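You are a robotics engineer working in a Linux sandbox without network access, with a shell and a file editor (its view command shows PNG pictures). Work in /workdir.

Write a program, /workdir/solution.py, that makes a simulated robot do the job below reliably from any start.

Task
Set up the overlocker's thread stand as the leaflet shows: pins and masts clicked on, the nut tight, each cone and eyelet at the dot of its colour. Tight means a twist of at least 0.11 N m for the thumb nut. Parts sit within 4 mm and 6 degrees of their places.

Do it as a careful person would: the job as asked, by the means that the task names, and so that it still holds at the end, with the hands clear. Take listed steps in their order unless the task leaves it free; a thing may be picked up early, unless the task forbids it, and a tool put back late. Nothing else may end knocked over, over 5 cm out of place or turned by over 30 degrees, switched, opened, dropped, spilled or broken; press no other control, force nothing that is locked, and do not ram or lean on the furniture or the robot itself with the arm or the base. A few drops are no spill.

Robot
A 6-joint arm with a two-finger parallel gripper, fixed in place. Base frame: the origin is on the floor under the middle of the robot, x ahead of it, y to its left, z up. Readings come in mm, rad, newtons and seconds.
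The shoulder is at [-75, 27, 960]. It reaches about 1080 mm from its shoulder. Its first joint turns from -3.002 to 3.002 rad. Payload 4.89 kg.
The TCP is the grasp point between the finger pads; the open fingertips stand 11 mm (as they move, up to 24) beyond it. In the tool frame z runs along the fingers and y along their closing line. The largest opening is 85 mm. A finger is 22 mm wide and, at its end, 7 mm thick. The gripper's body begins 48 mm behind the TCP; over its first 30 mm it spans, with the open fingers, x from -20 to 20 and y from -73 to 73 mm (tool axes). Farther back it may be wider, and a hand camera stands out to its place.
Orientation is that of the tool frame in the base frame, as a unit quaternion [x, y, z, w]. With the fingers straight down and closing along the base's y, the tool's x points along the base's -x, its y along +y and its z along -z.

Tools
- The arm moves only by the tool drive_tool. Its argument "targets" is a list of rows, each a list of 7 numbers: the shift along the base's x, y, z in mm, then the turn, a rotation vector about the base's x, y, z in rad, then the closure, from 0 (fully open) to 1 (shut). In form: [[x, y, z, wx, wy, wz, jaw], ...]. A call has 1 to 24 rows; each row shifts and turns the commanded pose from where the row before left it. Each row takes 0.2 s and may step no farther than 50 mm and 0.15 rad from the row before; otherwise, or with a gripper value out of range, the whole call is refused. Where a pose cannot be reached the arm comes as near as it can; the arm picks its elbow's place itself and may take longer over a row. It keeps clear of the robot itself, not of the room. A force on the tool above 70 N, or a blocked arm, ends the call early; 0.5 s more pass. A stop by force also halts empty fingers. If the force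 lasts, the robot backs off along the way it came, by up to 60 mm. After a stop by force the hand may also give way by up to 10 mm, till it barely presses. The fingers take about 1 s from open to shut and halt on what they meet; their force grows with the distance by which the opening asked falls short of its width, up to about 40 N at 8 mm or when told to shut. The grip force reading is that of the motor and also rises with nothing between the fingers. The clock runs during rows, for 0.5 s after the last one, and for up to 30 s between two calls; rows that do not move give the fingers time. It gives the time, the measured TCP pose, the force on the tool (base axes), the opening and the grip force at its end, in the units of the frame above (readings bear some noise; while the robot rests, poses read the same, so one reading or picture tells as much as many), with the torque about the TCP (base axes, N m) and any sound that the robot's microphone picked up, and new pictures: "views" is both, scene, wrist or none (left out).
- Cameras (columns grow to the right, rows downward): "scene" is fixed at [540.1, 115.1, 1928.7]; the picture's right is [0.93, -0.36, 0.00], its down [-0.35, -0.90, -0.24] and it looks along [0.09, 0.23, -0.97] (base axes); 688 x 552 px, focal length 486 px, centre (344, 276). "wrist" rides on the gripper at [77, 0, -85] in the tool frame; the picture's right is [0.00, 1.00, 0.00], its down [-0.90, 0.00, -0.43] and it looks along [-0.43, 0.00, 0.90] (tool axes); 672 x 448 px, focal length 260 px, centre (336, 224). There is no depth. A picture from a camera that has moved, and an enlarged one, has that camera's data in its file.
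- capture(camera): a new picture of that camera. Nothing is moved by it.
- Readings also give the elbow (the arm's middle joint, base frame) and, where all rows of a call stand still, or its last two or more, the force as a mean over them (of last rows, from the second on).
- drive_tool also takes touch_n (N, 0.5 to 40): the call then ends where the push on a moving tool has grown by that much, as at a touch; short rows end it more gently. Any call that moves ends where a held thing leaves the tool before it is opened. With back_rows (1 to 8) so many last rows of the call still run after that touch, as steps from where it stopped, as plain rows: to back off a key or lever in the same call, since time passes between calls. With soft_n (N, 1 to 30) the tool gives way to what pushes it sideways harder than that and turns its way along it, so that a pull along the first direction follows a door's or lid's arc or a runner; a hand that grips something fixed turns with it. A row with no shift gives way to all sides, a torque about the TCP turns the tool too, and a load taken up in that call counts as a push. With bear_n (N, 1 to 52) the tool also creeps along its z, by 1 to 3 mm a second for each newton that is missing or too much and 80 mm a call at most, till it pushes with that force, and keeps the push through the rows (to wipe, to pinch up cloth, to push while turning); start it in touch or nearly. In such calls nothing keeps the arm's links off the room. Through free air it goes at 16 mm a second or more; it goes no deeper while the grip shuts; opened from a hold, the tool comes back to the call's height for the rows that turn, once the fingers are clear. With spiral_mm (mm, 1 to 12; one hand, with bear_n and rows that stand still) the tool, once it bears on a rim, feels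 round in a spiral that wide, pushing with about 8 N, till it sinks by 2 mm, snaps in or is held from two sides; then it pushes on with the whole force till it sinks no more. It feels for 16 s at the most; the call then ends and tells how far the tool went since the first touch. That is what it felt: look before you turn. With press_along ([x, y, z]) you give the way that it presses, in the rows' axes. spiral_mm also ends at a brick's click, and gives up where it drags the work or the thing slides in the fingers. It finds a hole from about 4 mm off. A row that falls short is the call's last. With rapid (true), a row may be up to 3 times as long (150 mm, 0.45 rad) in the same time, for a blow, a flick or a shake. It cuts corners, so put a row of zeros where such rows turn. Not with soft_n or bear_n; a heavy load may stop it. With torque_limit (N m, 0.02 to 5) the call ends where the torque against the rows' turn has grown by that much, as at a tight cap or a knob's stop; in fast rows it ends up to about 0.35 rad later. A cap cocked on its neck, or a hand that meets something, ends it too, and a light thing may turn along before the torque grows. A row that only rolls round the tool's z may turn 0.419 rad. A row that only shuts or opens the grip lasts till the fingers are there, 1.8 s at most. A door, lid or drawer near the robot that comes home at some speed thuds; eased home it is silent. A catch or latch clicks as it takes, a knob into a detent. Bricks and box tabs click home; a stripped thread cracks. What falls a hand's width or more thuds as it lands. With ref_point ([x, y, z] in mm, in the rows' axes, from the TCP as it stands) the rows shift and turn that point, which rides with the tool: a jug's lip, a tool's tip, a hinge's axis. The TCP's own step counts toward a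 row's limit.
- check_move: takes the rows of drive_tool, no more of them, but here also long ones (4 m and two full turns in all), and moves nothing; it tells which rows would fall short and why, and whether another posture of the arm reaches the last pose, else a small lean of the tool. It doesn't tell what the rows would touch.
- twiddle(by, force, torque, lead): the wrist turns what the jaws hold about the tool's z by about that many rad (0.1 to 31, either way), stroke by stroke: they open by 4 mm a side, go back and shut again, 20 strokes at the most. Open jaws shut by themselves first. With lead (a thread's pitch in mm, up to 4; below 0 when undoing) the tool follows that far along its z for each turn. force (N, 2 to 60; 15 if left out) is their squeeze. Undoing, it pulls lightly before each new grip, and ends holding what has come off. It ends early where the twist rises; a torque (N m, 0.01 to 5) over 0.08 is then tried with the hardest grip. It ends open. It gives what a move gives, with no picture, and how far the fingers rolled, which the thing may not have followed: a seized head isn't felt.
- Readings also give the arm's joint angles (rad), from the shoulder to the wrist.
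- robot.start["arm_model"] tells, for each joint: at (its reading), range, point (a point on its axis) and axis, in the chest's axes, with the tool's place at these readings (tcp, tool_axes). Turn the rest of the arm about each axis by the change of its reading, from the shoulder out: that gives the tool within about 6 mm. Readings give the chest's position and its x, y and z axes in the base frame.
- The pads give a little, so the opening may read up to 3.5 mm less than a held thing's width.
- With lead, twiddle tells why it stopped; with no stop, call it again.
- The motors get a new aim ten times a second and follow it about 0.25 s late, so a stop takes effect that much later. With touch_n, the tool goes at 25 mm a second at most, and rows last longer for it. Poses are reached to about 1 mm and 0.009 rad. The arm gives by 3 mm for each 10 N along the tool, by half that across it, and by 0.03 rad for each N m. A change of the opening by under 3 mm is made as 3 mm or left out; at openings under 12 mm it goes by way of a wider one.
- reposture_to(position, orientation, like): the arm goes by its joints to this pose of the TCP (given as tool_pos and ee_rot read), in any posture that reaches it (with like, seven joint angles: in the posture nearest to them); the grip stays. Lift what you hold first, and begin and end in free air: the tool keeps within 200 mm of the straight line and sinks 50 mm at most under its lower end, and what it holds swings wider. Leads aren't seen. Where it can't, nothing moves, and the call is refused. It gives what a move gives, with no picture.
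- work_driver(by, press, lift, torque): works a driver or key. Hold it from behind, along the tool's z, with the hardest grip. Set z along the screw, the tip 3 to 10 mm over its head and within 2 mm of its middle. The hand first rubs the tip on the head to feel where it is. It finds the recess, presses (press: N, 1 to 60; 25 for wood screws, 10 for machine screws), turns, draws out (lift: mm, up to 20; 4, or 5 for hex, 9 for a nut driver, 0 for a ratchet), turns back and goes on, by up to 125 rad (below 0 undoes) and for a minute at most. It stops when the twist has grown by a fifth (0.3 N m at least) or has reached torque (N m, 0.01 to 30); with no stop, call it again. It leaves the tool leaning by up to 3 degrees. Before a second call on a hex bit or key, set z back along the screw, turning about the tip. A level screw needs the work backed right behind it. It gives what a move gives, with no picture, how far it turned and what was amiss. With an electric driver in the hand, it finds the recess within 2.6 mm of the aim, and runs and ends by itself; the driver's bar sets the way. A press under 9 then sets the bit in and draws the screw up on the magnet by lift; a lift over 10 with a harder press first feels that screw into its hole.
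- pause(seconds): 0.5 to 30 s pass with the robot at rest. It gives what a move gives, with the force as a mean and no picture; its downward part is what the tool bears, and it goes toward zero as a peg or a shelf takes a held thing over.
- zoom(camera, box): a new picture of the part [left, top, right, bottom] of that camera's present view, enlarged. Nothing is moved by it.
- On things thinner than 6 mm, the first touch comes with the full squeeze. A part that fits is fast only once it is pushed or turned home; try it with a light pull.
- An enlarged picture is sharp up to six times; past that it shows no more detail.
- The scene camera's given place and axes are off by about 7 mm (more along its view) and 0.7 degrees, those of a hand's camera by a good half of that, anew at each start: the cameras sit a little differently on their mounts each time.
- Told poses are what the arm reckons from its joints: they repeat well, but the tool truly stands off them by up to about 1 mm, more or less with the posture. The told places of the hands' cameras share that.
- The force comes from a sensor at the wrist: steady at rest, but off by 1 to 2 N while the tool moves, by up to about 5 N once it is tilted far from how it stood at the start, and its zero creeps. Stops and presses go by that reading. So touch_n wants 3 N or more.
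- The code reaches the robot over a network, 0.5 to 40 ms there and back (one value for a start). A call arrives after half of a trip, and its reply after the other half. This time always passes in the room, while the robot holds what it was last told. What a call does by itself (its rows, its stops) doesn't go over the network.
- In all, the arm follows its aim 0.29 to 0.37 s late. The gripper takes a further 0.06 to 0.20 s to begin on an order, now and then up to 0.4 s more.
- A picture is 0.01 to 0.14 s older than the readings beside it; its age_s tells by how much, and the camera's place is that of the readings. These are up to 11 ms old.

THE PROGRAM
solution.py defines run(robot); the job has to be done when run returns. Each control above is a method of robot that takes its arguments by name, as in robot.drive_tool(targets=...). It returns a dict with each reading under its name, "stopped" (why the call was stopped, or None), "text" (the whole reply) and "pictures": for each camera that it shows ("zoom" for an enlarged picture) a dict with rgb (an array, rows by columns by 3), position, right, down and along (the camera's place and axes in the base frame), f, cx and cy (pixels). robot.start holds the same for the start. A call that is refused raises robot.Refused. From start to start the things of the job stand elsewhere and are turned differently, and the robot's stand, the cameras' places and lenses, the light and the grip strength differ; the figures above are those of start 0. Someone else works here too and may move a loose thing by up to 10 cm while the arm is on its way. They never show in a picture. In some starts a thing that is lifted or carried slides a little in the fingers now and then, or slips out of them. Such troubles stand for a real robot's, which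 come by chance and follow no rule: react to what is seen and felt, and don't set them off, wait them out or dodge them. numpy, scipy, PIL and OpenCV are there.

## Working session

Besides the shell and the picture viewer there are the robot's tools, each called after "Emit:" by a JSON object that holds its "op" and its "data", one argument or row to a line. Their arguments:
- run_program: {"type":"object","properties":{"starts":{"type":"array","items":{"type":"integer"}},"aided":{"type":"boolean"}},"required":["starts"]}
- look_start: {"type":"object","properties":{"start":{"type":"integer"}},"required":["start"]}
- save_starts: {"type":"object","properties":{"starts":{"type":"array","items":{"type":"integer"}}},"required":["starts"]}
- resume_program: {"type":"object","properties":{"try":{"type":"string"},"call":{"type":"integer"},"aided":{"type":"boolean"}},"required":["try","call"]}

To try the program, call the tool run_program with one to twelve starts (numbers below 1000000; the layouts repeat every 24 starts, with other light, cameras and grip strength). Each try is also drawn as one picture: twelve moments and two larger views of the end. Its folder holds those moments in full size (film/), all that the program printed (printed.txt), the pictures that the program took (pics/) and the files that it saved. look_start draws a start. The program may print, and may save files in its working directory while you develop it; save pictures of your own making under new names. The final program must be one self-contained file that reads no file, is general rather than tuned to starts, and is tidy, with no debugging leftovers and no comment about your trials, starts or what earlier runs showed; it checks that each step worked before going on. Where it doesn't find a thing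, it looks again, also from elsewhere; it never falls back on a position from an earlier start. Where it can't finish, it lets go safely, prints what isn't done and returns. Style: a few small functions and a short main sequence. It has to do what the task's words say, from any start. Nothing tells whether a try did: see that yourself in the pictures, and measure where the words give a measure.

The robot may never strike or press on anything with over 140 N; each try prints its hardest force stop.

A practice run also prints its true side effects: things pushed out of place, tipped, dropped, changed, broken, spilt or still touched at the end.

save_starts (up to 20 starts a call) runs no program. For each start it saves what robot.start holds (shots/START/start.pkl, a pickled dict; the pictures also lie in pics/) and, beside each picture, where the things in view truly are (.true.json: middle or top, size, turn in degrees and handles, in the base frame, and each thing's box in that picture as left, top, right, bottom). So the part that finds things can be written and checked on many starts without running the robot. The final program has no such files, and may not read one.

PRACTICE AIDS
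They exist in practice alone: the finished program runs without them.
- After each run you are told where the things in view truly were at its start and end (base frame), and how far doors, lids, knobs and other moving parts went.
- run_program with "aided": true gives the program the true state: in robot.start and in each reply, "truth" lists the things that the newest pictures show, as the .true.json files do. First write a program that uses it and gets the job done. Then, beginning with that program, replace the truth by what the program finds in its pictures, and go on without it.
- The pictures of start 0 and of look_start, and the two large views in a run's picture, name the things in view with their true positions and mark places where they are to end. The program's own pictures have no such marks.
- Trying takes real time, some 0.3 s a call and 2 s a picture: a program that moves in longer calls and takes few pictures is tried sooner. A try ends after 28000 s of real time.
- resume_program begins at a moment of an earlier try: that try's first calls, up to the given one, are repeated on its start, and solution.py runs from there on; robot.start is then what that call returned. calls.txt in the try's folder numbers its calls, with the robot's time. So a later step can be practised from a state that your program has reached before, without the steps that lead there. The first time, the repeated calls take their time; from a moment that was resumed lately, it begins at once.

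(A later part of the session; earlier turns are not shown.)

```bash
cd /workdir && cat src/a_core.py src/b_vision.py
```

```text
"""Assembles the overlocker's thread stand in the order of its leaflet.

Lengths are in mm and angles in rad; poses are 4 x 4 matrices in the robot's base frame.
"""
from contextlib import suppress
from dataclasses import dataclass, field, replace
from functools import cache, cached_property, partial
from heapq import heappop, heappush
from itertools import pairwise, product

import cv2
import numpy as np
from scipy.ndimage import minimum_filter1d
from scipy.optimize import least_squares
from scipy.spatial import cKDTree
from scipy.spatial.transform import Rotation

# ---------------------------------------------------------------- geometry

EX, EY, UP = np.eye(3)
DEG = np.pi / 180


class Setback(Exception):
    """A step did not work out and has to be taken up again."""


def dot(a, b):
    return np.einsum("...k,...k", a, b)


def cross(a, b):
    return a[..., [1, 2, 0]] * b[..., [2, 0, 1]] - a[..., [2, 0, 1]] * b[..., [1, 2, 0]]


def norm(v):
    return np.sqrt(dot(v, v))


def unit(v):
    return v / np.maximum(norm(v), 1e-9)[..., None]


def frame(position, axes=np.eye(3)):
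    position = np.asarray(position, float)
    pose = np.zeros(np.broadcast_shapes(position.shape[:-1], axes.shape[:-2]) + (4, 4))
    pose[..., :3, :3], pose[..., :3, 3], pose[..., 3, 3] = axes, position, 1
    return pose


def turn(axis, angle=1.0):
    return frame([0, 0, 0], Rotation.from_rotvec(np.multiply.outer(angle, axis)).as_matrix())


def twist(step):
    """The pose for a shift and a rotation vector, given as six numbers."""
    step = np.asarray(step, float)
    return frame(step[..., :3], Rotation.from_rotvec(step[..., 3:]).as_matrix())


def apply(pose, points):
    return np.atleast_2d(points) @ np.swapaxes(pose[..., :3, :3], -1, -2) + pose[..., None, :3, 3]


def between(start, goal):
    """The shift and rotation vector, in base axes, that take one pose to another."""
    spin = Rotation.from_matrix(goal[:3, :3] @ start[:3, :3].T).as_rotvec()
    return np.r_[goal[:3, 3] - start[:3, 3], spin]


def raised(pose, height):
    return frame(np.multiply.outer(height, UP)) @ pose


def segment_distance(points, a, b):
    along = np.clip(dot(points - a, b - a) / dot(b - a, b - a), 0, 1)
    return norm(points - a - along[..., None] * (b - a))


inv = np.linalg.inv

# ---------------------------------------------------------------- the robot

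SHOULDER = np.array([60.0, 0.0, 960.0])
UPPER_ARM, FOREARM, SIDESTEP, WRIST, HAND = 425.0, 392.0, 134.0, 100.0, 242.1
JOINT_LOW = np.array([-1.9, -0.12, 0.15, 0.4, 0.3, -2.95])
JOINT_HIGH = np.array([1.75, 1.9, 2.7, 4.5, 2.84, 2.95])
CAMERA = frame([77, 0, -85]) @ turn(EY, -25.45 * DEG) @ turn(UP, 90 * DEG)
FULL_OPENING = 85.0
FARTHEST = 1070.0   # from the shoulder, for a thing on the table


def skeleton(joints):
    """The elbow, the three wrist joints and the tool's pose at these joint angles."""
    swivel, shoulder, elbow, pitch, lean, roll = np.moveaxis(joints, -1, 0)[..., None]
    out = np.cos(swivel) * EX + np.sin(swivel) * EY
    left = cross(UP, out)
    bend = SHOULDER + UPPER_ARM * (np.sin(shoulder) * out + np.cos(shoulder) * UP)
    first = bend + FOREARM * (np.sin(shoulder + elbow) * out + np.cos(shoulder + elbow) * UP)
    link = np.cos(pitch - shoulder - elbow) * out + np.sin(pitch - shoulder - elbow) * UP
    z = np.sin(lean) * cross(left, link) + np.cos(lean) * left
    x = -np.cos(roll) * link - np.sin(roll) * cross(z, link)
    second = first + SIDESTEP * left
    third = second + WRIST * link
    return bend, first, second, third, frame(third + HAND * z, np.stack([x, cross(z, x), z], -1))


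def joints_for(pose):
    """Joint angles, elbow up, for tool poses; out of reach, the elbow comes out straight."""
    x, z = pose[..., :3, 0], pose[..., :3, 2]
    wrist = pose[..., :3, 3] - HAND * z - SHOULDER
    swivel = np.arctan2(wrist[..., 1], wrist[..., 0])
    swivel = swivel - np.arcsin(np.minimum(SIDESTEP / norm(wrist[..., :2]), 1))
    out = np.stack([np.cos(swivel), np.sin(swivel), 0 * swivel], -1)
    left = cross(UP, out)
    link = unit(cross(z, left))
    ahead, above = dot(wrist - WRIST * link, out), dot(wrist - WRIST * link, UP)
    stretch = (ahead ** 2 + above ** 2 - UPPER_ARM ** 2 - FOREARM ** 2) / (2 * UPPER_ARM * FOREARM)
    elbow = np.arccos(np.clip(stretch, -1, 1))
    shoulder = np.arctan2(ahead, above)
    shoulder = shoulder - np.arctan2(FOREARM * np.sin(elbow), UPPER_ARM + FOREARM * np.cos(elbow))
    pitch = shoulder + elbow + np.arctan2(link[..., 2], dot(link, out))
    lean = np.arccos(np.clip(dot(z, left), -1, 1))
    roll = np.arctan2(-dot(x, cross(z, link)), -dot(x, link))
    return np.stack([swivel, shoulder, elbow, pitch, lean, roll], -1)


def fingertip(opening):
    """How far the fingertips stand beyond the TCP; their linkage swings them forward as they shut."""
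    return np.sqrt(57.15 ** 2 - (opening / 2 - 5.2) ** 2) - 32.8


@cache
def hand_boxes(opening):
    """Lower and upper corners, in the tool frame, of the fingers, the palm and what is fixed to it."""
    y, z = opening / 2, fingertip(opening)
    finger = np.array([[[-11, y, z - 38], [11, y + 7, z]],
                       [[-8, y + 7, z - 40], [8, y + 14, z - 6]],
                       [[-19, y, -50], [19, y + 30, z - 39]],
                       [[-15, 30, -92], [15, 63 + y / 4, -36]]])
    rest = np.array([[[-20, -44, -96], [20, 44, -47]],
                     [[35, -13, -122], [95, 13, -80]],
                     [[-54, -20, -117], [-31, 20, -79]]])
    return np.concatenate([finger, np.sort(finger * [1, -1, 1], axis=1), rest])


def box_corners(boxes):
    return boxes[:, list(product((0, 1), repeat=3)), [0, 1, 2]]


# ---------------------------------------------------------------- the parts


@dataclass
class Solid:
    """A convex piece of a part: a lower and an upper outline; a flat mark where the two coincide."""
    colour: str
    rims: np.ndarray

    @property
    def corners(self):
        return self.rims.reshape(-1, 3)

    def surface(self, spacing=7.0):
        """Points spread over the sides and the top."""
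        loop = np.concatenate([self.rims, self.rims[:, :1]], 1)
        run = np.r_[0, np.cumsum(norm(np.diff(loop[0], axis=0)))]
        stops = np.linspace(0, run[-1], int(run[-1] / spacing) + 5)
        low, high = (np.stack([np.interp(stops, run, c) for c in rim.T], 1) for rim in loop)
        middle = self.rims[1].mean(0)
        sides = np.linspace(low, high, int(norm(high - low).max() / spacing) + 2)
        top = np.linspace(high, 0 * high + middle, int(norm(high - middle).max() / (2 * spacing)) + 2)
        return np.concatenate([sides, top]).reshape(-1, 3)


def round_solid(colour, z0, z1, r0, r1=None, x=0.0, y=0.0):
    a = np.linspace(0, 2 * np.pi, 48, endpoint=False)
    return Solid(colour, np.array([np.c_[x + r * np.cos(a), y + r * np.sin(a), 0 * a + z]
                                   for r, z in ((r0, z0), (r1 or r0, z1))]))


def box_solid(colour, z0, z1, length, width=None, y=0.0, bevel=0.6):
    a, b = length / 2, (width or length) / 2
    half = np.array([[a, b - bevel], [a - bevel, b], [bevel - a, b], [-a, b - bevel]])
    outline = np.r_[half, -half] + [0, y]
    return Solid(colour, np.array([np.c_[outline, np.full(8, z)] for z in (z0, z1)]))


@dataclass(eq=False)
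class Part:
    """A kind of part. Its origin is the middle of its foot and its z runs up its axis."""
    name: str
    solids: list
    marks: list = field(default_factory=list)
    sides: int = 0            # ways round in which it fits; 0 for any
    rests: tuple = (0,)       # tilts of its axis, in degrees, at which it stays on the table
    grips: tuple = ()         # height on the axis and width, for each place to hold it by
    depth: float = 0.0        # how far it goes on after it first meets its seat
    push: float = 0.0         # N, to send it home
    clicks: bool = False
    lean: float = 60.0        # degrees that the tool may lean while it is put on
    slides: tuple = (0,)      # how far over its seat it may be let go, where the hand has no room lower down

    @cached_property
    def points(self):
        return np.concatenate([solid.surface() for solid in self.solids])

    @cached_property
    def boxes(self):
        return np.array([[solid.corners.min(0), solid.corners.max(0)] for solid in self.solids])

    @cached_property
    def middle(self):
        return UP * self.points[:, 2].max() / 2

    @cached_property
    def anchor(self):
        """The piece by whose colour it is spotted."""
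        return self.marks[2] if self.marks else self.solids[0]

    @cached_property
    def radius(self):
        return norm(self.points - self.middle).max()

    def resting(self, tilt, level):
        """Its pose at rest on a level, with its middle over the origin."""
        pose = turn(EY, tilt * DEG) @ frame(-self.middle)
        return raised(pose, level - apply(pose, self.points)[:, 2].min())

    def spins(self, step=15):
        return turn(UP, np.arange(0, 360, 360 / self.sides if self.sides else step) * DEG)


ROW = {"yellow": -117.0, "green": -39.0, "red": 39.0, "blue": 117.0}
PLATE, STUD_Y, POST_Y, DOT_Y = 12.0, -13.0, 51.0, -61.0

BASE = Part("base", [box_solid("white", 0, PLATE, 330, 149.5, bevel=2), box_solid("metal", PLATE, 32, 14, y=POST_Y)]
            + [round_solid("metal", PLATE, 20, 4, x=x, y=STUD_Y) for x in ROW.values()],
            [round_solid(colour, PLATE, PLATE, 9, x=x, y=DOT_Y) for colour, x in ROW.items()], sides=1)
PIN = Part("spool pin", [round_solid("white", 0, 11, 12), round_solid("white", 11, 12, 12, 11),
                         round_solid("white", 12, 64.5, 4), round_solid("white", 64.5, 66, 4, 2.6)],
           rests=(0, 98.5), grips=((40, 8), (50, 8), (28, 8), (60, 8), (6, 24)), depth=8, push=25, clicks=True)
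HOLDER = Part("cone holder", [round_solid("black", 0, 31.7, 25.3, 21.3)],
              rests=(0, 97, 180), grips=((17, 50), (23, 49)), depth=54, push=8)
MAST = Part("long mast", [box_solid("black", 0, 24, 31.8, bevel=1), box_solid("metal", 24, 125, 12)],
            sides=4, rests=(0, 95.6), grips=((60, 12), (80, 12), (108, 12), (12, 32)), depth=20, push=28, clicks=True)
EXTENSION = Part("mast extension", [box_solid("black", 0, 25, 26, bevel=1), box_solid("metal", 25, 83, 12),
                                    box_solid("black", 83, 89, 22), box_solid("metal", 89, 100, 11.6),
                                    round_solid("metal", 100, 112, 2.9)],
                 sides=4, rests=(0, 91.8), grips=((86, 22), (64, 12), (46, 12), (12, 26)),
                 depth=22, push=28, clicks=True)
BAR = Part("guide bar", [box_solid("white", 0, 12, 256, 21.8)]
           + [round_solid(colour, 0, 11.5, 9, x=x, y=-17) for colour, x in ROW.items()],
           [round_solid(colour, 12, 12, 6.6, x=x) for colour, x in ROW.items()]
           + [box_solid("hole", 12, 12, 12.5, bevel=0.1)], sides=1, grips=((6, 22),), depth=11, push=8)
NUT = Part("thumb nut", [round_solid("black", 0, 15.6, 12.4)],
           rests=(0, 90, 180), grips=((9, 26), (13, 26), (3, 26)), depth=11, push=6, lean=0)
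CONES = {colour: Part(f"{colour} cone",
                      [round_solid(colour, 14, 97.5, 31.3, 21.5), round_solid(colour, 97.5, 99.5, 21.5, 17.5),
                       round_solid("card", 0, 14, 32, 30.8), round_solid("card", 99.5, 109.5, 17.25, 16.25)],
                      rests=(0, 96.7), grips=((90, 48), (70, 53), (104, 45), (45, 59)), depth=66, push=6,
                      slides=(0, 12, 24)) for colour in ROW}


@dataclass(eq=False)
class Seat:
    """The place of a part on the finished stand, in the base's frame."""
    part: Part
    place: tuple
    covered: bool = False   # by the guide bar, so that the part has to come in from a side


LEAFLET = [[Seat(PIN, (x, STUD_Y, PLATE)) for x in ROW.values()],
           [Seat(HOLDER, (x, STUD_Y, 24)) for x in ROW.values()],
           [Seat(MAST, (0, POST_Y, PLATE))],
           [Seat(EXTENSION, (0, POST_Y, 115))],
           [Seat(BAR, (0, POST_Y, 204))],
           [Seat(NUT, (0, POST_Y, 216))],
           [Seat(CONES[colour], (x, STUD_Y, PLATE), covered=True) for colour, x in ROW.items()]]


@dataclass(eq=False)
class Thing:
    """One part in the room."""
    part: Part
    pose: np.ndarray = None   # as last seen; None while it is lost
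    seat: Seat = None         # where it has been put on
    fast: bool = True         # false for a nut that would not come tight
    elusive: bool = False     # a search has missed it, so that a faint sight of it will have to do
    setbacks: int = 0
    trace: np.ndarray = None  # where it was when it got lost

    def lose(self):
        self.trace, self.pose, self.seat = self.middle, None, None

    @property
    def points(self):
        return apply(self.pose, self.part.points)

    @property
    def shapes(self):
        return [apply(self.pose, solid.corners) for solid in self.part.solids]

    @property
    def middle(self):
        return apply(self.pose, self.part.middle)[0]

    @property
    def slant(self):
        """The angle of its axis to the vertical, in degrees."""
        return np.arccos(np.clip(self.pose[2, 2], -1, 1)) / DEG

    @property
    def tilt(self):
        """The nearest tilt at which it can rest."""
        return min(self.part.rests, key=lambda tilt: abs(tilt - self.slant))

    @property
    def upright(self):
        return self.slant < 25


# ---------------------------------------------------------------- seeing

# Mean and spread of (brightness, red over blue, green over both), as logarithms and against the wood.
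COLOURS = {"wood": ((-0.1, 0.005, 0.0), (0.22, 0.035, 0.018)),
           "white": ((0.08, -0.2, -0.03), (0.25, 0.06, 0.02)),
           "black": ((-0.95, -0.22, -0.04), (0.4, 0.11, 0.035)),
           "red": ((-0.7, 0.75, -0.48), (0.4, 0.25, 0.13)),
           "green": ((-0.8, -0.38, 0.48), (0.4, 0.15, 0.12)),
           "blue": ((-0.7, -1.05, -0.13), (0.4, 0.25, 0.06)),
           "yellow": ((-0.4, 1.05, 0.42), (0.4, 0.3, 0.12)),
           "other": ((-0.4, 0.3, 0.0), (0.7, 0.6, 0.3))}
PLATE_TINT = (0.13, -0.25, -0.03)
GONE, RECOGNISED, BEYOND_DOUBT = 0.47, 0.6, 0.75
USUAL_TABLE_HEIGHT, CLUTTER_HEIGHT = 740.0, 300.0


def blurred(image, sigma):
    return cv2.GaussianBlur(np.float32(image), (0, 0), sigma)


def grown(mask, pixels):
    size = 2 * int(round(pixels)) + 1
    return cv2.dilate(mask, cv2.getStructuringElement(cv2.MORPH_ELLIPSE, (size, size)))


def sample(image, pixels):
    x, y = np.moveaxis(pixels.astype(np.float32), -1, 0)
    return cv2.remap(image, x, y, cv2.INTER_LINEAR, borderMode=cv2.BORDER_REPLICATE)


def fill(mask, pixels, value=1):
    hull = cv2.convexHull(np.clip(pixels * 16, -1e6, 1e6).astype(np.int32))
    cv2.fillConvexPoly(mask, hull, value, cv2.LINE_8, 4)


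def opposed(rgb):
    red, green, blue = cv2.split(rgb)
    return np.dstack([(red + green + blue) / 3, red - blue, green - (red + blue) / 2])


def colour_features(rgb, blur):
    return opposed(np.log(blurred(rgb, blur) + 4))
< truncated lines 365-485 >
...rmals) * weights


def locate(view, part, pose, pivot, spread):
    """Fits the part's outline to the picture and returns the pose and its score.

    The part may shift along and turn about the axes of pivot by up to the six numbers in spread.
    """
    scale = view.scale(apply(pose, part.middle)[0])
    spread = np.array(spread, float)
    free = np.flatnonzero(spread)
    travel = spread * ([1] * 3 + [part.radius] * 3)
    view = view.around(apply(pose, part.points), norm(travel) * scale + 15)
    grid = max(1.0, 1.5 / scale, (np.prod(2 * travel[free]) / 3000) ** (1 / len(free)))
    steps = np.array(list(product(*(np.arange(-n, n + 1) * s / max(n, 1) for s, n in zip(spread, travel // grid)))))

    def moved(step):
        return pivot @ twist(step) @ inv(pivot) @ pose

    def residuals(values, matches):
        step[free] = values
        return np.r_[misfit(view, moved(step), matches), values / spread[free] * np.sqrt(len(matches[0]) + 1) / 6]

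    scores = outline_scores(view, part, pose, moved(steps), max(1.0, 0.4 * grid * scale))
    step = steps[np.argmax(scores - 0.03 * norm(steps[:, free] / spread[free]))]
    for reach in np.maximum(np.array([1.5, 1.0, 0.5]) * grid * scale, 2.2):
        step[free] = least_squares(residuals, step[free], args=(edge_matches(view, part, moved(step), reach),),
                                   loss="cauchy", f_scale=reach / 4, x_scale=spread[free], max_nfev=15).x
    pose = moved(step)
    return pose, outline_scores(view, part, pose, pose[None], max(1.0, 0.35 * scale))[0]


def right_way_round(view, nut):
    """The nut's pose, turned over if the face that a view shows belies it: only its foot has a bore."""
    facing = unit(view.pose[:3, 3] - nut.middle) @ nut.pose[:3, 2]
    face = nut.pose @ frame(NUT.middle * (1 + np.sign(facing)))
    rings = np.multiply.outer([1, 7], turn(UP, np.arange(12) * 30 * DEG)[:, :3, 0])
    inner, outer = np.median(sample(colour_features(view.rgb, 0.5), view.project(apply(face, rings)))[..., 0], 1)
    if abs(facing) > 0.5 and (inner < outer - 0.3) == (facing > 0):
        return nut.pose @ frame(2 * NUT.middle) @ turn(EY, np.pi)
    return nut.pose


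def likeness(tints, mean, spread):
    off = cv2.transform(tints, np.c_[np.eye(3), np.negative(mean)] / np.c_[list(spread)])
    return np.exp(-dot(off, off) / 2) / np.prod(spread).item() ** 0.5 + 1e-12


def background(features, seen, usual, tolerance):
    """The colour that a bare surface has at each cell, under the light that falls there."""
    coarse, seen = features[::8, ::8], seen[::8, ::8]
    alike = seen & (abs(coarse - usual)[..., 1:] < (0.09, 0.05)).all(-1)
    local = np.median(coarse[alike], 0) if alike.sum() > 20 else np.float32(usual)
    for _ in range(6):
        bare = (seen & (abs(coarse - local) < tolerance).all(-1))[..., None]
        spread = blurred(np.dstack([coarse * bare, bare]), 4)
        local = (spread[..., :3] + 0.02 * local) / (spread[..., 3:] + 0.02)
    return cv2.resize(local, features.shape[1::-1])


class Ground:
    """A picture laid out on the table's level: each cell's likelihood of each colour, and its edges."""
    CELL = 1.5

    def __init__(self, view, level, bounds, wood):
        pixels = np.dstack(np.indices(view.hidden.shape)[::-1])
        rays = unit(view.rays(pixels))
        usable = view.shows(pixels) & (rays[..., 2] < -0.55)
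        footprint = view.cast(view.pose[:3, 3] + np.r_[[-UP], rays[usable][::50]], level)
        low, high = np.clip([footprint.min(0) - 130, footprint.max(0) + 130], *bounds)[:, :2]
        self.view, self.level, self.corner = view, level, low
        origin, *axes = view.local(self.place(np.array([[0, 0], [1, 0], [0, 1]])))
        lens = np.array([[view.f, 0, view.centre[0]], [0, view.f, view.centre[1]], [0, 0, 1]])
        laid_out = partial(cv2.warpPerspective, M=lens @ np.c_[(axes - origin).T, origin],
                           dsize=((high - low) / self.CELL).astype(int) + 32,
                           flags=cv2.WARP_INVERSE_MAP | cv2.INTER_LINEAR)
        self.seen = laid_out(np.uint8(usable)) > 0
        features = blurred(laid_out(colour_features(view.rgb, 0.7), borderMode=cv2.BORDER_REPLICATE), 0.6)
        tints = features - background(features, self.seen, wood, (0.35, 0.05, 0.03))
        odds = np.stack([likeness(tints, *colour) for colour in COLOURS.values()])
        odds /= odds.sum(0)
        self.colours, self.tints = dict(zip(COLOURS, np.float16(odds))), np.float16(tints)
        self.wood = self.seen & (self.colours["wood"] > 0.5)
        self.edges = edge_directions(*gradients(blurred(features, 0.6), 0.8))
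        self.blank(~self.seen)

    def place(self, cells):
        return np.concatenate([self.corner + self.CELL * cells, np.full(cells.shape[:-1] + (1,), self.level)], -1)

    def cells(self, points):
        return (self.view.cast(points, self.level)[..., :2] - self.corner) / self.CELL

    def mask(self, shapes, margin=0.0):
        mask = np.zeros(self.seen.shape, np.uint8)
        for corners in shapes:
            fill(mask, self.cells(corners))
        return grown(mask, margin / self.CELL) > 0

    def share_seen(self, thing):
        cells = self.cells(thing.points)
        inside = ((cells > 20) & (cells < np.array(self.seen.shape[::-1]) - 20)).all(1)
        return (inside * sample(np.float32(self.seen), cells[None])[0]).mean()

    def share_bare(self, thing):
        """How much of a thing's main piece is seen to be bare ground instead."""
        cells = self.mask(thing.shapes[:1])
        return (self.colours["wood"][cells & self.seen] > 0.5).sum() / max(cells.sum(), 1)

    def blank(self, mask):
        """Lets these cells speak neither for nor against any part."""
        for likelihood in self.colours.values():
            likelihood[mask] = 0.45
        self.edges[mask], self.seen[mask] = 0, False

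    def explain(self, thing):
        """Takes a known thing out of the search, but for cells of a bright colour that it does not have."""
        shapes, own = thing.shapes, [solid.colour for solid in thing.part.solids]
        if thing.part is BASE:
            self.bare_plate(self.mask(shapes[:1], 3) & self.seen)
            dots = self.mask([apply(thing.pose, mark.corners) for mark in BASE.marks], 2)
            self.blank(dots & (self.colours["white"] + self.colours["black"] < 0.6))
            shapes = shapes[1:]
        foreign = sum(self.colours[colour] for colour in ROW if colour not in own) > 0.8
        self.blank(self.mask(shapes, 2) & ~(foreign & self.seen))

    def bare_plate(self, plate):
        """Lets the base's plate count as bare ground; white parts on it are of a warmer hue."""
        tints = np.float32(self.tints)
        warmth = (tints - background(tints, plate, PLATE_TINT, (0.25, 0.025, 0.02)))[..., 1]
        white = self.colours["white"]
        parts = cv2.morphologyEx(white * np.clip(warmth / 0.02 - 1, 0, 1), cv2.MORPH_OPEN, np.ones((3, 3)))
        self.colours["wood"][plate] += (white - parts)[plate]
        white[plate] = parts[plate]

    def scores(self, part, pose, reach):
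        """How well, up to 1, the part's silhouette fits for each shift of up to reach (mm) from a pose."""
        eye = self.view.pose[:3, 3]
        shapes = [(solid.colour, apply(pose, solid.corners)) for solid in part.solids]
        shapes.sort(key=lambda shape: -norm(shape[1].mean(0) - eye) * (not part.marks))
        if (eye - pose[:3, 3]) @ pose[:3, 2] > 0:
            shapes += [(mark.colour, apply(pose, mark.corners)) for mark in part.marks]
        layers = [(colour, self.cells(corners)) for colour, corners in shapes]
        every = np.concatenate([cells for _, cells in layers])
        low, slack = np.floor(every.min(0)).astype(int) - 5, int(reach / self.CELL)
        high = np.ceil(every.max(0)).astype(int) + 5
        if (low < slack).any() or (high + slack > self.seen.shape[::-1]).any():
            return np.zeros((2 * slack + 1,) * 2, np.float32)
        names = list(dict.fromkeys(colour for colour, _ in layers))
        labels = np.zeros((high - low)[::-1], np.uint8)
        for colour, cells in layers:
            fill(labels, cells - low, names.index(colour) + 1)
        body = np.uint8(labels > 0)
        masks = {name: labels == k + 1 for k, name in enumerate(names) if name in COLOURS}
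        masks["wood"] = grown(body, 4) > grown(body, 1)
        gx, gy = (cv2.Sobel(blurred(body, 0.6), -1, *order) for order in ((1, 0), (0, 1)))
        window = np.s_[low[1] - slack:high[1] + slack, low[0] - slack:high[0] + slack]
        edges = np.dstack([gx * gx - gy * gy, 2 * gx * gy]) / ((gx * gx + gy * gy).sum() + 1e-6)
        score = 0.45 * cv2.matchTemplate(self.edges[window], np.float32(edges), cv2.TM_CCORR)
        for name, mask in masks.items():
            patch, template = np.float32(self.colours[name][window]), np.float32(mask / max(mask.sum(), 1))
            score += 0.55 / len(masks) * cv2.matchTemplate(patch, template, cv2.TM_CCORR)
        return score

    def match(self, part, pose, reach):
        """The best of these scores and its pose."""
        scores = self.scores(part, pose, reach)
        _, best, _, cell = cv2.minMaxLoc(scores)
        return best, frame(np.r_[(np.array(cell) - len(scores) // 2) * self.CELL, 0]) @ pose

    def support(self, thing):
        """The score of a thing where it is, making up in part for what is hidden of it."""
        return 0.25 + (self.match(thing.part, thing.pose, 2)[0] - 0.25) / max(self.share_seen(thing), 0.6)

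    def follow(self, part, pose, degrees):
        """Like match, but the part may also have turned a little on the table."""
        pivot = frame(apply(pose, part.middle)[0])
        turns = np.linspace(-degrees, degrees, 7) * DEG if part.sides or abs(pose[2, 2]) < 0.9 else [0.0]
        tries = [self.match(part, pivot @ turn(UP, angle) @ inv(pivot) @ pose, 24) for angle in turns]
        return self.match(part, max(tries, key=lambda t: t[0])[1], 5)

    def seeds(self, solid):
        """The middles of those patches, amid wood, that have about the colour and girth of a solid."""
        depth = blurred(cv2.distanceTransform(np.uint8(self.colours[solid.colour] > 0.5), cv2.DIST_L2, 5), 1.5)
        depth, girth = depth * self.CELL, np.ptp(solid.corners[:, 0]) / 2
        peaks = (depth >= grown(depth, 6)) & (depth > 0.3 * girth) & (depth < 1.7 * girth + 4)
        company = cv2.blur(np.float32(np.where(self.seen, self.colours["wood"], 1)), (80, 80))
        return self.place(cv2.connectedComponentsWithStats(np.uint8(peaks & (company > 0.25)))[3][1:])

    def search(self, part, level_at):
        """Poses of the part at rest, the best one for each patch of its colour."""
        found = []
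        for seed, tilt in product(self.seeds(part.anchor), part.rests):
            rest = part.resting(tilt, level_at(seed))
            spot = apply(rest, part.anchor.corners.mean(0))[0]
            pivot, rest = frame(self.view.cast(seed, spot[2]) * [1, 1, 0]), frame(spot * [-1, -1, 0]) @ rest
            step = 5 if part.marks else 12
            span = 360 if tilt % 180 else 360 / part.sides if part.sides else 1
            trial = cache(lambda yaw: self.match(part, pivot @ turn(UP, yaw * DEG) @ rest, 0.2 * part.radius + 8))
            yaw = max(np.arange(0, span, step), key=lambda yaw: trial(yaw)[0])
            if trial(yaw)[0] > 0.4:
                found.append(self.follow(part, trial(yaw)[1], step / 2)[1])
        return found


def verdict(grounds, thing):
    """How well those pictures that show a thing best bear it out; standing is the likelier."""
    shares = np.array([ground.share_seen(thing) for ground in grounds])
    scores = [ground.match(thing.part, thing.pose, 5)[0]
              for ground, share in zip(grounds, shares) if share > max(shares.max() - 0.15, 0.6)]
    return np.mean(sorted(scores)[-2:] or 0) - 0.03 * (not thing.upright)


def sightings(grounds, solid, places):
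    """Those few of a grid of places at which several pictures show a patch of a solid's colour and girth."""
    blur, votes = np.ptp(solid.corners[:, 0]) / 4 / Ground.CELL, 0
    for ground in grounds:
        patches = ground.colours[solid.colour] * ground.seen
        votes += sample(blurred(patches, blur) - blurred(patches, 3 * blur), ground.cells(places)) / len(grounds)
    for _ in range(4):
        best = np.unravel_index(votes.argmax(), votes.shape)
        if votes[best] < 0.1:
            break
        print(f"      sighting {solid.colour} {places[best]} {votes[best]:.2f}")  #DEV
        yield places[best]
        votes[norm(places - places[best]) < 45] = 0


def triangulate(grounds, part, pose, reach):
    """Shifts a part any way, by up to reach, to where several pictures bear it out best; returns score and pose."""
    middle, steps = apply(pose, part.middle), np.linspace(-reach, reach, 13)
    shifts, total = np.stack(np.meshgrid(steps, steps, steps), -1).reshape(1, -1, 3), 0
    for ground in grounds:
        scores = ground.scores(part, pose, 1.7 * reach)
        total += sample(scores, ground.cells(middle + shifts) - ground.cells(middle) + len(scores) // 2) / len(grounds)
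    total -= np.maximum(grounds[0].level - apply(pose, part.points)[:, 2].min() - shifts[..., 2], 0) / 50
    return total.max(), frame(shifts[0, total.argmax()]) @ pose


def fit_any_way(grounds, part, place):
    """The pose, however tilted, that several pictures show for a part with its anchor near a place."""
    def trial(angles, pivot, place, reach):
        pose = frame(place, Rotation.from_euler("ZYX", angles, degrees=True).as_matrix()) @ frame(-pivot)
        return *triangulate(grounds, part, pose, reach), np.array(angles)

    def climb(best):
        for step in (12, 6, 3, 1.5):
            while True:
                place = apply(best[1], part.middle)[0]
                tries = [trial(best[2] + step * way, part.middle, place, 2 + step / 2) for way in np.array(ways)]
                best, before = max(tries, key=lambda t: t[0]), best
                if best[0] < before[0] + 0.002:
                    break
        return best

    ways = list(product((-1, 0, 1), (-1, 0, 1), [0]))
    starts = [(heading, tilt, 0) for tilt in range(0, 181, 20)
              for heading in range(0, 360 if tilt % 180 else 90 if part.sides else 1, 18)]
    if part is BAR:
        ways += [(0, 0, -3), (0, 0, 3)]
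        starts = [(heading, tilt, roll) for heading in range(0, 360, 8)
                  for tilt, roll in ((0, 0), (20, 0), (-20, 0), (45, 0), (-45, 0), (0, 90), (0, -90), (0, 180))]
    tries = [trial(angles, part.anchor.corners.mean(0), place, 0.2 * part.radius + 10) for angles in starts]
    distinct = []
    for score, pose, angles in sorted(tries, key=lambda t: -t[0]):
        if len(distinct) < 4 and all(norm(pose[:3, 2] - other[:3, 2]) > 0.5 for _, other, _ in distinct):
            distinct.append((score, pose, angles))
    return max(map(climb, distinct), key=lambda t: t[0])[1]
```

```bash
cd /workdir && sed -n 38,170p src/b_vision.py
```

```text
    return np.dstack([(red + green + blue) / 3, red - blue, green - (red + blue) / 2])


def colour_features(rgb, blur):
    return opposed(np.log(blurred(rgb, blur) + 4))


def gradients(features, blur):
    """Colour gradients along x and y, scaled so that a faint but true edge measures about 1."""
    return [cv2.Sobel(features * np.float32([1, 2.5, 2.5]), -1, *order, scale=blur * 5) for order in ((1, 0), (0, 1))]


def edge_directions(gx, gy):
    """Cosine and sine of twice the angle of each edge, fading to nothing where the edge is weak."""
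    return np.dstack([dot(gx, gx) - dot(gy, gy), 2 * dot(gx, gy)]) / (dot(gx, gx) + dot(gy, gy) + 1)[..., None]


@dataclass(eq=False)
class View:
    """A picture with its camera, and a mask of the pixels that something hides."""
    rgb: np.ndarray
    hidden: np.ndarray
    pose: np.ndarray
    f: float
    centre: np.ndarray
    camera: str = "wrist"

    @classmethod
    def of(cls, reading, camera):
        picture = reading["pictures"][camera]
        axes = np.array([picture[name] for name in ("right", "down", "along")]).T
        return cls(picture["rgb"], np.zeros(picture["rgb"].shape[:2], np.uint8), frame(picture["position"], axes),
                   picture["f"], np.array([picture["cx"], picture["cy"]]) - 0.5, camera)

    @cached_property
    def slopes(self):
        light = blurred(self.rgb, 5).mean(-1, keepdims=True) + 4
        return [slope / light for slope in gradients(opposed(blurred(self.rgb, 0.9)), 0.9)]

    def local(self, points):
        return (points - self.pose[:3, 3]) @ self.pose[:3, :3]

    def project(self, points):
        local = self.local(points)
        return self.f * local[..., :2] / np.maximum(local[..., 2:], 1) + self.centre

    def shows(self, pixels):
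        inside = ((pixels > 3) & (pixels < np.array(self.hidden.shape[::-1]) - 4)).all(-1)
        return inside & (sample(self.hidden, pixels.reshape(-1, *pixels.shape[-2:])) == 0).reshape(inside.shape)

    def rays(self, pixels):
        return np.dstack([(pixels - self.centre) / self.f, np.ones(pixels.shape[:2])]) @ self.pose[:3, :3].T

    def scale(self, point):
        """Pixels for each mm at this point."""
        return self.f / max(self.local(point)[2], 30)

    def cast(self, points, level):
        """Where the rays through these points meet a level."""
        rays = points - self.pose[:3, 3]
        return self.pose[:3, 3] + rays * (level - self.pose[2, 3]) / np.minimum(rays[..., 2:], -1e-3)

    def without(self, shapes):
        """The same view, with what these convex shapes cover marked as hidden."""
        cover = np.zeros_like(self.hidden)
        for corners in shapes:
            if self.local(corners)[:, 2].min() > 5:
                fill(cover, self.project(corners))
        return replace(self, hidden=self.hidden | grown(cover, 3))

    def around(self, points, margin):
        pixels, size = self.project(points), np.array(self.hidden.shape[::-1])
        low = np.clip(pixels.min(0) - margin, 0, size - 16).astype(int)
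        high = np.clip(pixels.max(0) + margin, low + 16, size).astype(int)
        window = np.s_[low[1]:high[1], low[0]:high[0]]
        return replace(self, rgb=self.rgb[window], hidden=self.hidden[window], centre=self.centre - low)


def outline(view, part, pose):
    """Visible points of the part's outline (part frame), their normals in the picture and their weights."""
    solids = part.solids[:1 if part is BASE else None]
    cover = np.zeros_like(view.hidden)
    for solid in solids:
        fill(cover, view.project(apply(pose, solid.corners)))
    found = []
    for solid, is_mark in [(s, False) for s in solids] + [(s, True) for s in part.marks]:
        pixels = view.project(apply(pose, solid.corners))
        ring = cv2.convexHull(pixels.astype(np.float32), returnPoints=False)[:, 0]
        ring = np.r_[ring, ring[0]]
        run = np.r_[0, np.cumsum(norm(np.diff(pixels[ring], axis=0)))]
        stops = np.linspace(0, run[-1], min(int(run[-1] / (1.0 if is_mark else 2.5)), 200), endpoint=False)
        points = np.stack([np.interp(stops, run, c) for c in solid.corners[ring].T], 1)
        normals = unit(np.diff(pixels[ring], axis=0))[np.searchsorted(run, stops, "right") - 1, ::-1] * [1, -1]
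        pixels = view.project(apply(pose, points))
        good = view.shows(pixels) & (is_mark | (sample(cover, (pixels + 2.5 * normals)[None])[0] == 0))
        weight = 1.0 if solid.colour in COLOURS and (is_mark or part is not BASE) else 0.4
        found.append((points[good], normals[good], np.full(good.sum(), weight)))
    return [np.concatenate(column) for column in zip(*found)]


def outline_scores(view, part, pose, trials, blur):
    """How well, up to 1, edges in the picture run along the outline at each of the trial poses."""
    points, normals, weights = outline(view, part, pose)
    if len(points) < 15:
        return np.zeros(len(trials))
    directions = edge_directions(*gradients(colour_features(view.rgb, blur), blur))
    wanted = np.c_[normals[:, 0] ** 2 - normals[:, 1] ** 2, 2 * normals.prod(1)] * (weights / weights.sum())[:, None]
    return np.einsum("tpk,pk->t", sample(directions, view.project(apply(trials, points))), wanted)


def edge_matches(view, part, pose, reach):
    """For each outline point, the strongest edge within reach (pixels) along its normal."""
    points, normals, weights = outline(view, part, pose)
    if not len(points):
        return points, normals, normals, weights
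    line = view.project(apply(pose, points))[:, None] + normals[:, None] * np.linspace(-reach, reach, 33)[:, None]
    gx, gy = (sample(slope, line) for slope in view.slopes)
    strength = norm(gx * normals[:, :1, None] + gy * normals[:, 1:, None])
    peaks = (strength / np.maximum(strength.max(1, keepdims=True), 1e-6)) ** 16
    targets = (line * peaks[..., None]).sum(1) / np.maximum(peaks.sum(1), 1e-6)[:, None]
    return points, normals, targets, weights * np.minimum(strength.max(1) / 2, 1)


def misfit(view, pose, matches):
    points, normals, targets, weights = matches
    return dot(view.project(apply(pose, points)) - targets, normals) * weights


def locate(view, part, pose, pivot, spread):
    """Fits the part's outline to the picture and returns the pose and its score.

    The part may shift along and turn about the axes of pivot by up to the six numbers in spread.
    """
```

```bash
cd /workdir && cat src/c_room.py src/e_arm.py
```

```text
class Room:
    """What is known of the table and of the things on it."""

    def __init__(self, scene):
        self.level = USUAL_TABLE_HEIGHT
        self.centre = scene.cast(scene.pose[:3, 3] + scene.pose[:3, 2], self.level)
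        self.heading = np.arctan2(*(self.centre - SHOULDER)[1::-1])
        self.wood = {}              # the table's colour to each camera
        self.scene_fix = None       # from the fixed camera's told pose to its true one; None if it is of no use
        self.clutter = self.spots = np.zeros((0, 3))
        self.insets = np.zeros(0)   # how far each spot is from the table's edge
        self.base = Thing(BASE)
        self.things = [Thing(seat.part) for step in LEAFLET for seat in step]

    @property
    def known(self):
        return [thing for thing in [self.base] + self.things if thing.pose is not None]

    @property
    def loose(self):
        return [thing for thing in self.things if thing.pose is not None and not thing.seat]

    @property
    def lost(self):
        return [thing for thing in self.things if thing.pose is None]

    @property
    def open_seats(self):
        """The open seats of the leaflet's first unfinished step, the farthest from the shoulder first."""
        filled = [thing.seat for thing in self.things]
        seats = next(filter(None, ([seat for seat in step if seat not in filled] for step in LEAFLET)), [])
        outward = (self.base.pose[:3, 3] - SHOULDER) @ self.base.pose[:3, 0]
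        return sorted(seats, key=lambda seat: -seat.place[0] * outward)

    def seat_pose(self, seat):
        return self.base.pose @ frame(seat.place)

    def is_topmost(self, thing):
        """Tells if no later part has been put on over a seated one."""
        later = self.things[self.things.index(thing) + 1:]
        return not any(other.seat and other.part is not thing.part and other.seat.place[:2] == thing.seat.place[:2]
                       for other in later)

    def is_astray(self, thing):
        """Tells if a loose thing is anywhere but at rest on the bare table."""
        points = thing.points
        return (self.off_plate(points).min() < 8 or abs(points[:, 2].min() - self.level) > 1.5
                or abs(thing.slant - thing.tilt) > 1)

    def move_base(self, pose):
        self.base.pose = pose
        for thing in self.things:
            if thing.seat:
                thing.pose = self.seat_pose(thing.seat)

    def off_plate(self, points):
        """How far these points are from the base's plate, seen from above."""
        local = (points - self.base.pose[:3, 3]) @ self.base.pose[:3, :2]
        return norm(np.maximum(abs(local) - BASE.boxes[0, 1, :2], 0))

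    def level_at(self, point):
        return self.level + PLATE * (self.off_plate(point) == 0)

    def peril(self, places):
        """How bad a fall from these places would be; a thing should end neither on the stand nor off the table."""
        height = np.maximum(places[..., 2] - self.level, 0)
        scatter = 40 + 0.7 * height
        distance, nearest = cKDTree(self.spots[:, :2]).query(places[..., :2])
        to_edge = np.minimum(self.insets[nearest] - distance, FARTHEST - norm((places - SHOULDER)[..., :2]))
        return height / 50 + 4 * np.exp(-self.off_plate(places) / scatter) + 8 * np.exp(-to_edge / scatter)

    def note_wood(self, views):
        """Takes the table's colour from what one camera's views show round its middle."""
        span = np.arange(-250, 251, 10)
        places, samples = self.centre + np.stack(np.meshgrid(span, span, [0]), -1)[:, :, 0], []
        for view in views:
            pixels = view.project(places)
            samples.append(sample(colour_features(view.rgb, 2), pixels)[view.shows(pixels)])
        self.wood[views[0].camera] = np.median(np.concatenate(samples), 0)

    def ground(self, view):
        bounds = self.centre - 1000, self.centre + 1000
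        if len(self.spots):
            bounds = self.spots.min(0) - 350, self.spots.max(0) + 350
        return Ground(view, self.level, bounds, self.wood[view.camera])

    def base_in(self, grounds):
        """The base's pose as the best of some pictures shows it, or None."""
        found = [(ground.match(BASE, pose, 2)[0], pose, ground)
                 for ground in grounds for pose in ground.search(BASE, lambda point: self.level)]
        score, pose, ground = max(found, key=lambda t: t[0], default=(0, None, None))
        print(f"   base in {np.sort([t[0] for t in found])[::-1][:6]}")  #DEV
        return locate(ground.view, BASE, pose, pose, [4, 4, 0, 0, 0, 0.03])[0] if score > RECOGNISED else None

    def track_base(self, ground):
        """Keeps the base's pose where the picture bears it out, else looks for it anew."""
        score, pose = ground.follow(BASE, self.base.pose, 3)
        if score < RECOGNISED - 0.1 or norm(apply(pose, BASE.points) - self.base.points).max() > 7:
            pose = self.base_in([ground])
            if pose is not None:
                self.move_base(pose)

    def track(self, ground):
        """Brings the things that a picture shows up to date, and takes them out of it."""
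        if ground.share_seen(self.base) > 0.8:
            self.track_base(ground)
        for thing in sorted(self.known, key=lambda thing: (thing is not self.base, -thing.points[:, 2].max())):
            if thing in self.loose and not self.is_astray(thing):
                self.update(ground, thing)
            if thing.pose is not None:
                ground.explain(thing)

    def update(self, ground, thing):
        """Follows a loose thing that has shifted, and counts it as lost where the table shows in its place."""
        bare = ground.share_bare(thing)
        score, pose = ground.follow(thing.part, thing.pose, 6) if ground.share_seen(thing) > 0.85 else (GONE, None)
        print(f"   follow {thing.part.name} {score:.2f} bare {bare:.2f}") if score < .6 and score != GONE or bare > .4 else 0  #DEV
        if score > RECOGNISED:
            if norm(apply(pose, thing.part.points) - thing.points).max() * ground.view.scale(thing.middle) > 1.5:
                thing.pose = pose
        elif bare > (0.15 if score < GONE else 0.55):
            thing.lose()

    def recognise(self, grounds):
        """Tracks the known things in some pictures, and looks in them for lost ones that are at rest."""
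        for ground in grounds:
            self.track(ground)
        for kinds, ground in product((CONES.values(), [BAR, HOLDER], [MAST, EXTENSION, NUT], [PIN]), grounds):
            found = [Thing(part, pose) for part in kinds if any(thing.part is part for thing in self.lost)
                     for pose in ground.search(part, self.level_at)]
            for guess in sorted(found, key=lambda guess: -verdict(grounds, guess) - guess.part.radius / 400):
                thing = next((thing for thing in self.lost if thing.part is guess.part), None)
                if thing and verdict(grounds, guess) > RECOGNISED:
                    thing.pose = guess.pose
                    print(f"   found {thing.part.name} {verdict(grounds, guess):.2f} {thing.middle} {thing.slant:.0f} {TRUTH(thing)}")  #DEV
                    for other in grounds:
                        other.explain(thing)

    def seek(self, grounds, target):
        """Looks in several pictures at once for lost things round a point, however they may lie."""
        span, heights = np.arange(-300, 300, 5), np.arange(self.level + 8, max(target[2] + 30, self.level + 130), 8)
        places = np.stack(np.meshgrid(target[0] + span, target[1] + span, heights), -1).reshape(-1, len(heights), 3)
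        places = places[cKDTree(self.spots[:, :2]).query(places[:, 0, :2])[0] < 80]
        for thing in sorted(self.lost, key=lambda thing: -thing.part.radius):
            best = RECOGNISED - 0.1 * thing.elusive
            for place in sightings(grounds, thing.part.anchor, places):
                pose = fit_any_way(grounds, thing.part, place)
                support = np.sort([ground.support(Thing(thing.part, pose)) for ground in grounds])[-3:].mean()
                print(f"      fit {thing.part.name} {support:.2f} {pose[:3, 3]}")  #DEV
                if support > best:
                    best, thing.pose = support, pose
                if best > BEYOND_DOUBT:
                    break
            if thing.pose is not None:
                print(f"   sought {thing.part.name} {best:.2f} {thing.middle} slant {thing.slant:.0f} {TRUTH(thing)}")  #DEV
                self.settle(thing)
                print(f"   settled {thing.middle} slant {thing.slant:.0f} astray {self.is_astray(thing)} seat {bool(thing.seat)} {TRUTH(thing)}")  #DEV
                for ground in grounds:
                    ground.explain(thing)

    def settle(self, thing):
        """Rounds a measured pose off to one of rest, or to an open seat that the thing has slid on to by itself."""
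        pivot, error = frame(thing.middle), (thing.tilt - thing.slant) * DEG
        pose = pivot @ turn(unit(cross(UP, thing.pose[:3, 2])), error) @ inv(pivot) @ thing.pose
        if norm(apply(pose, thing.part.points) - thing.points).max() < 4:
            thing.pose = pose
        height = (thing.points[:, 2] - self.level_at(thing.points)).min()
        if abs(height) < 5:
            thing.pose = raised(thing.pose, -height)
        for seat in self.open_seats:
            slides_on = seat.part is thing.part and (seat.part is HOLDER or seat.covered)
            if slides_on and thing.slant < 1 and norm((self.seat_pose(seat) - thing.pose)[:3, 3]) < 5:
                thing.seat, thing.pose = seat, self.seat_pose(seat)

    def map_table(self, grounds):
        """Notes the free spots of the table, and as clutter all that borders it but its front edge."""
        cell, corner = 3.0, self.centre - [1000, 1000, 0]
        corner[2] = self.level
        places = corner + cell * np.dstack([*np.indices((666, 666))[::-1], np.zeros((666, 666))])
        bare, under = np.zeros((2, 666, 666), np.uint8)
        for ground in grounds:
            bare |= sample(np.uint8(ground.wood), ground.cells(places))
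        for thing in self.known:
            fill(under, (thing.points - corner)[:, :2] / cell)
        bare = cv2.morphologyEx(bare | grown(under, 12 / cell), cv2.MORPH_OPEN, np.ones((5, 5)))
        border = max(cv2.findContours(bare, cv2.RETR_EXTERNAL, cv2.CHAIN_APPROX_NONE)[0], key=cv2.contourArea)
        top, hull = np.zeros((2, 666, 666), np.uint8)
        cv2.fillPoly(top, [border], 1)
        fill(hull, border[:, 0])
        rim = places[border[::4, 0, 1], border[::4, 0, 0]]
        inward = rim + 45 * unit((SHOULDER - rim) * [1, 1, 0])
        rim = rim[sample(hull, (inward - corner)[None, :, :2] / cell)[0] > 0]
        self.clutter = (rim[:, None] + np.arange(10, CLUTTER_HEIGHT, 25)[:, None] * UP).reshape(-1, 3)
        insets = cv2.distanceTransform(top, cv2.DIST_L2, 5)[::7, ::7] * cell
        self.spots, self.insets = places[::7, ::7][insets > 75], insets[insets > 75]


# ---------------------------------------------------------------- the arm

STILL = [np.zeros(6)]
GIVE = 0.38   # mm that the arm yields for each N


def rolls(angle, rate):
    """Rows that turn an upright tool clockwise, by no more than rate each."""
    count = int(abs(angle) / rate) + 1
    return [np.r_[0, 0, 0, -angle / count * UP]] * count


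class Arm:
    """The robot's controls, in terms of poses."""

    def __init__(self, robot):
        self.robot, self.reading = robot, robot.start
        self.opening = FULL_OPENING   # as asked for
        self.mount = np.eye(4)        # from the hand camera's told pose to its true one
        self.unclicked = False        # a part has been heard to pop off
        self.stopped, self.sounds = None, ""

    @property
    def pose(self):
        return frame(self.reading["tool_pos"], Rotation.from_quat(self.reading["ee_rot"]).as_matrix())

    @property
    def joints(self):
        return np.delete(self.reading["joint angles"], 2)

    @property
    def width(self):
        return max(self.reading["gripper_width"], 0)

    def call(self, control, **arguments):
        self.reading = getattr(self.robot, control)(**arguments)
        heard = str(self.reading.get("heard", ""))
        self.sounds, self.unclicked = self.sounds + heard, self.unclicked or "pop" in heard
        self.stopped = self.reading["stopped"] or ("out of reach" if "out of reach" in self.reading["text"] else None)
        return self.stopped

    def drive(self, rows, **options):
        """Runs rows of shifts and turns; returns why they were stopped, if they were."""
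        targets = [[*map(float, row), 1 - self.opening / FULL_OPENING] for row in rows]
        for first in range(0, len(targets), 24):
            stopped = self.call("drive_tool", targets=targets[first:first + 24], **options)
            if stopped:
                return stopped
        return None

    def move(self, *poses, **options):
        """Goes through poses in straight lines; returns why it was stopped, if it was."""
        rows = []
        for step in (between(a, b) for a, b in pairwise([self.pose, *poses])):
            count = int(max(norm(step[:3]) / 49, norm(step[3:]) / 0.148)) + 1
            rows += [step / count] * count
        return self.drive(rows + STILL * ("touch_n" not in options), **options)

    def follow(self, path, strides):
        """Goes along a path of joint angles, in rows of about the given lengths."""
        poses = [self.pose]
        tools = skeleton(path)[-1]
        for (pose, after), stride in zip(pairwise(tools), strides):
            step = between(poses[-1], after)
            if norm(step[:3]) > stride or norm(step[3:]) > stride / 325:
                poses.append(pose)
        if self.move(*poses[1:], tools[-1]):
            raise Setback(f"the arm stopped short ({self.stopped})")
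        if abs(self.joints - path[-1]).max() > 0.25:
            raise Setback("the arm did not get where it was sent")

    def settle(self, goal):
        """Moves to a pose and takes out what it can of the error that remains."""
        for _ in range(3):
            if self.move(goal):
                raise Setback(f"the arm stopped short ({self.stopped})")
            if norm(between(self.pose, goal) * [1, 1, 0.3, 70, 70, 70]) < 0.7:
                return

    def press(self, force, **options):
        """Pushes straight down with a force, then eases off again."""
        before = self.reading
        self.drive(STILL * 6, bear_n=force, press_along=[0, 0, -1], **options)
        print(f"      bear {self.reading['tool_pos']} {self.reading['ft_force']} {self.reading['ft_torque']} {self.stopped}")  #DEV
        self.ease(before)

    def ease(self, before):
        """Takes off the push that has built up since an earlier reading."""
        push = max(self.reading["ft_force"][2] - before["ft_force"][2], 0)
        self.drive([np.r_[GIVE * push * UP, 0, 0, 0]] + STILL)

    def grip(self, opening):
        self.opening = float(np.clip(opening, 0, FULL_OPENING))
        self.drive(STILL * 3)

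    def hand_view(self):
        """A picture from the hand, and the tool's pose as it was taken."""
        view = View.of(self.robot.capture(camera="wrist"), "wrist")
        tool = view.pose @ inv(CAMERA)
        view.pose = view.pose @ self.mount
        return view.without(apply(tool, box_corners(hand_boxes(self.width)))), tool

    def scene_view(self, fix, sharp):
        """A picture from the fixed camera; a sharp one is pieced together from four enlargements."""
        view = View.of(self.robot.capture(camera="scene"), "scene")
        if sharp:
            height, width = view.hidden.shape
            rgb = np.float32(cv2.resize(view.rgb, None, fx=2, fy=2))
            for x, y in product((0, width // 2), (0, height // 2)):
                tile = self.robot.zoom(camera="scene", box=[x, y, x + width // 2, y + height // 2])
                tile = cv2.resize(tile["pictures"]["zoom"]["rgb"], (width, height))
                window = rgb[2 * y:2 * y + height, 2 * x:2 * x + width]
                window[:] = tile * (blurred(window, 8) + 4) / (blurred(tile, 8) + 4)
            view = View(rgb, np.zeros(rgb.shape[:2], np.uint8), view.pose, 2 * view.f, 2 * view.centre + 0.5, "scene")
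        view.pose = fix @ view.pose
        *limbs, tool = skeleton(self.joints)
        ends = [SHOULDER, *limbs, tool[:3, 3] - 100 * tool[:3, 2]]
        cube = box_corners(np.array([[[-55] * 3, [55] * 3]]))[0]
        hand = apply(tool, box_corners(hand_boxes(self.width) + [[-10], [10]]))
        return view.without([*hand, *(np.r_[a + cube, b + cube] for a, b in pairwise(ends))])
```

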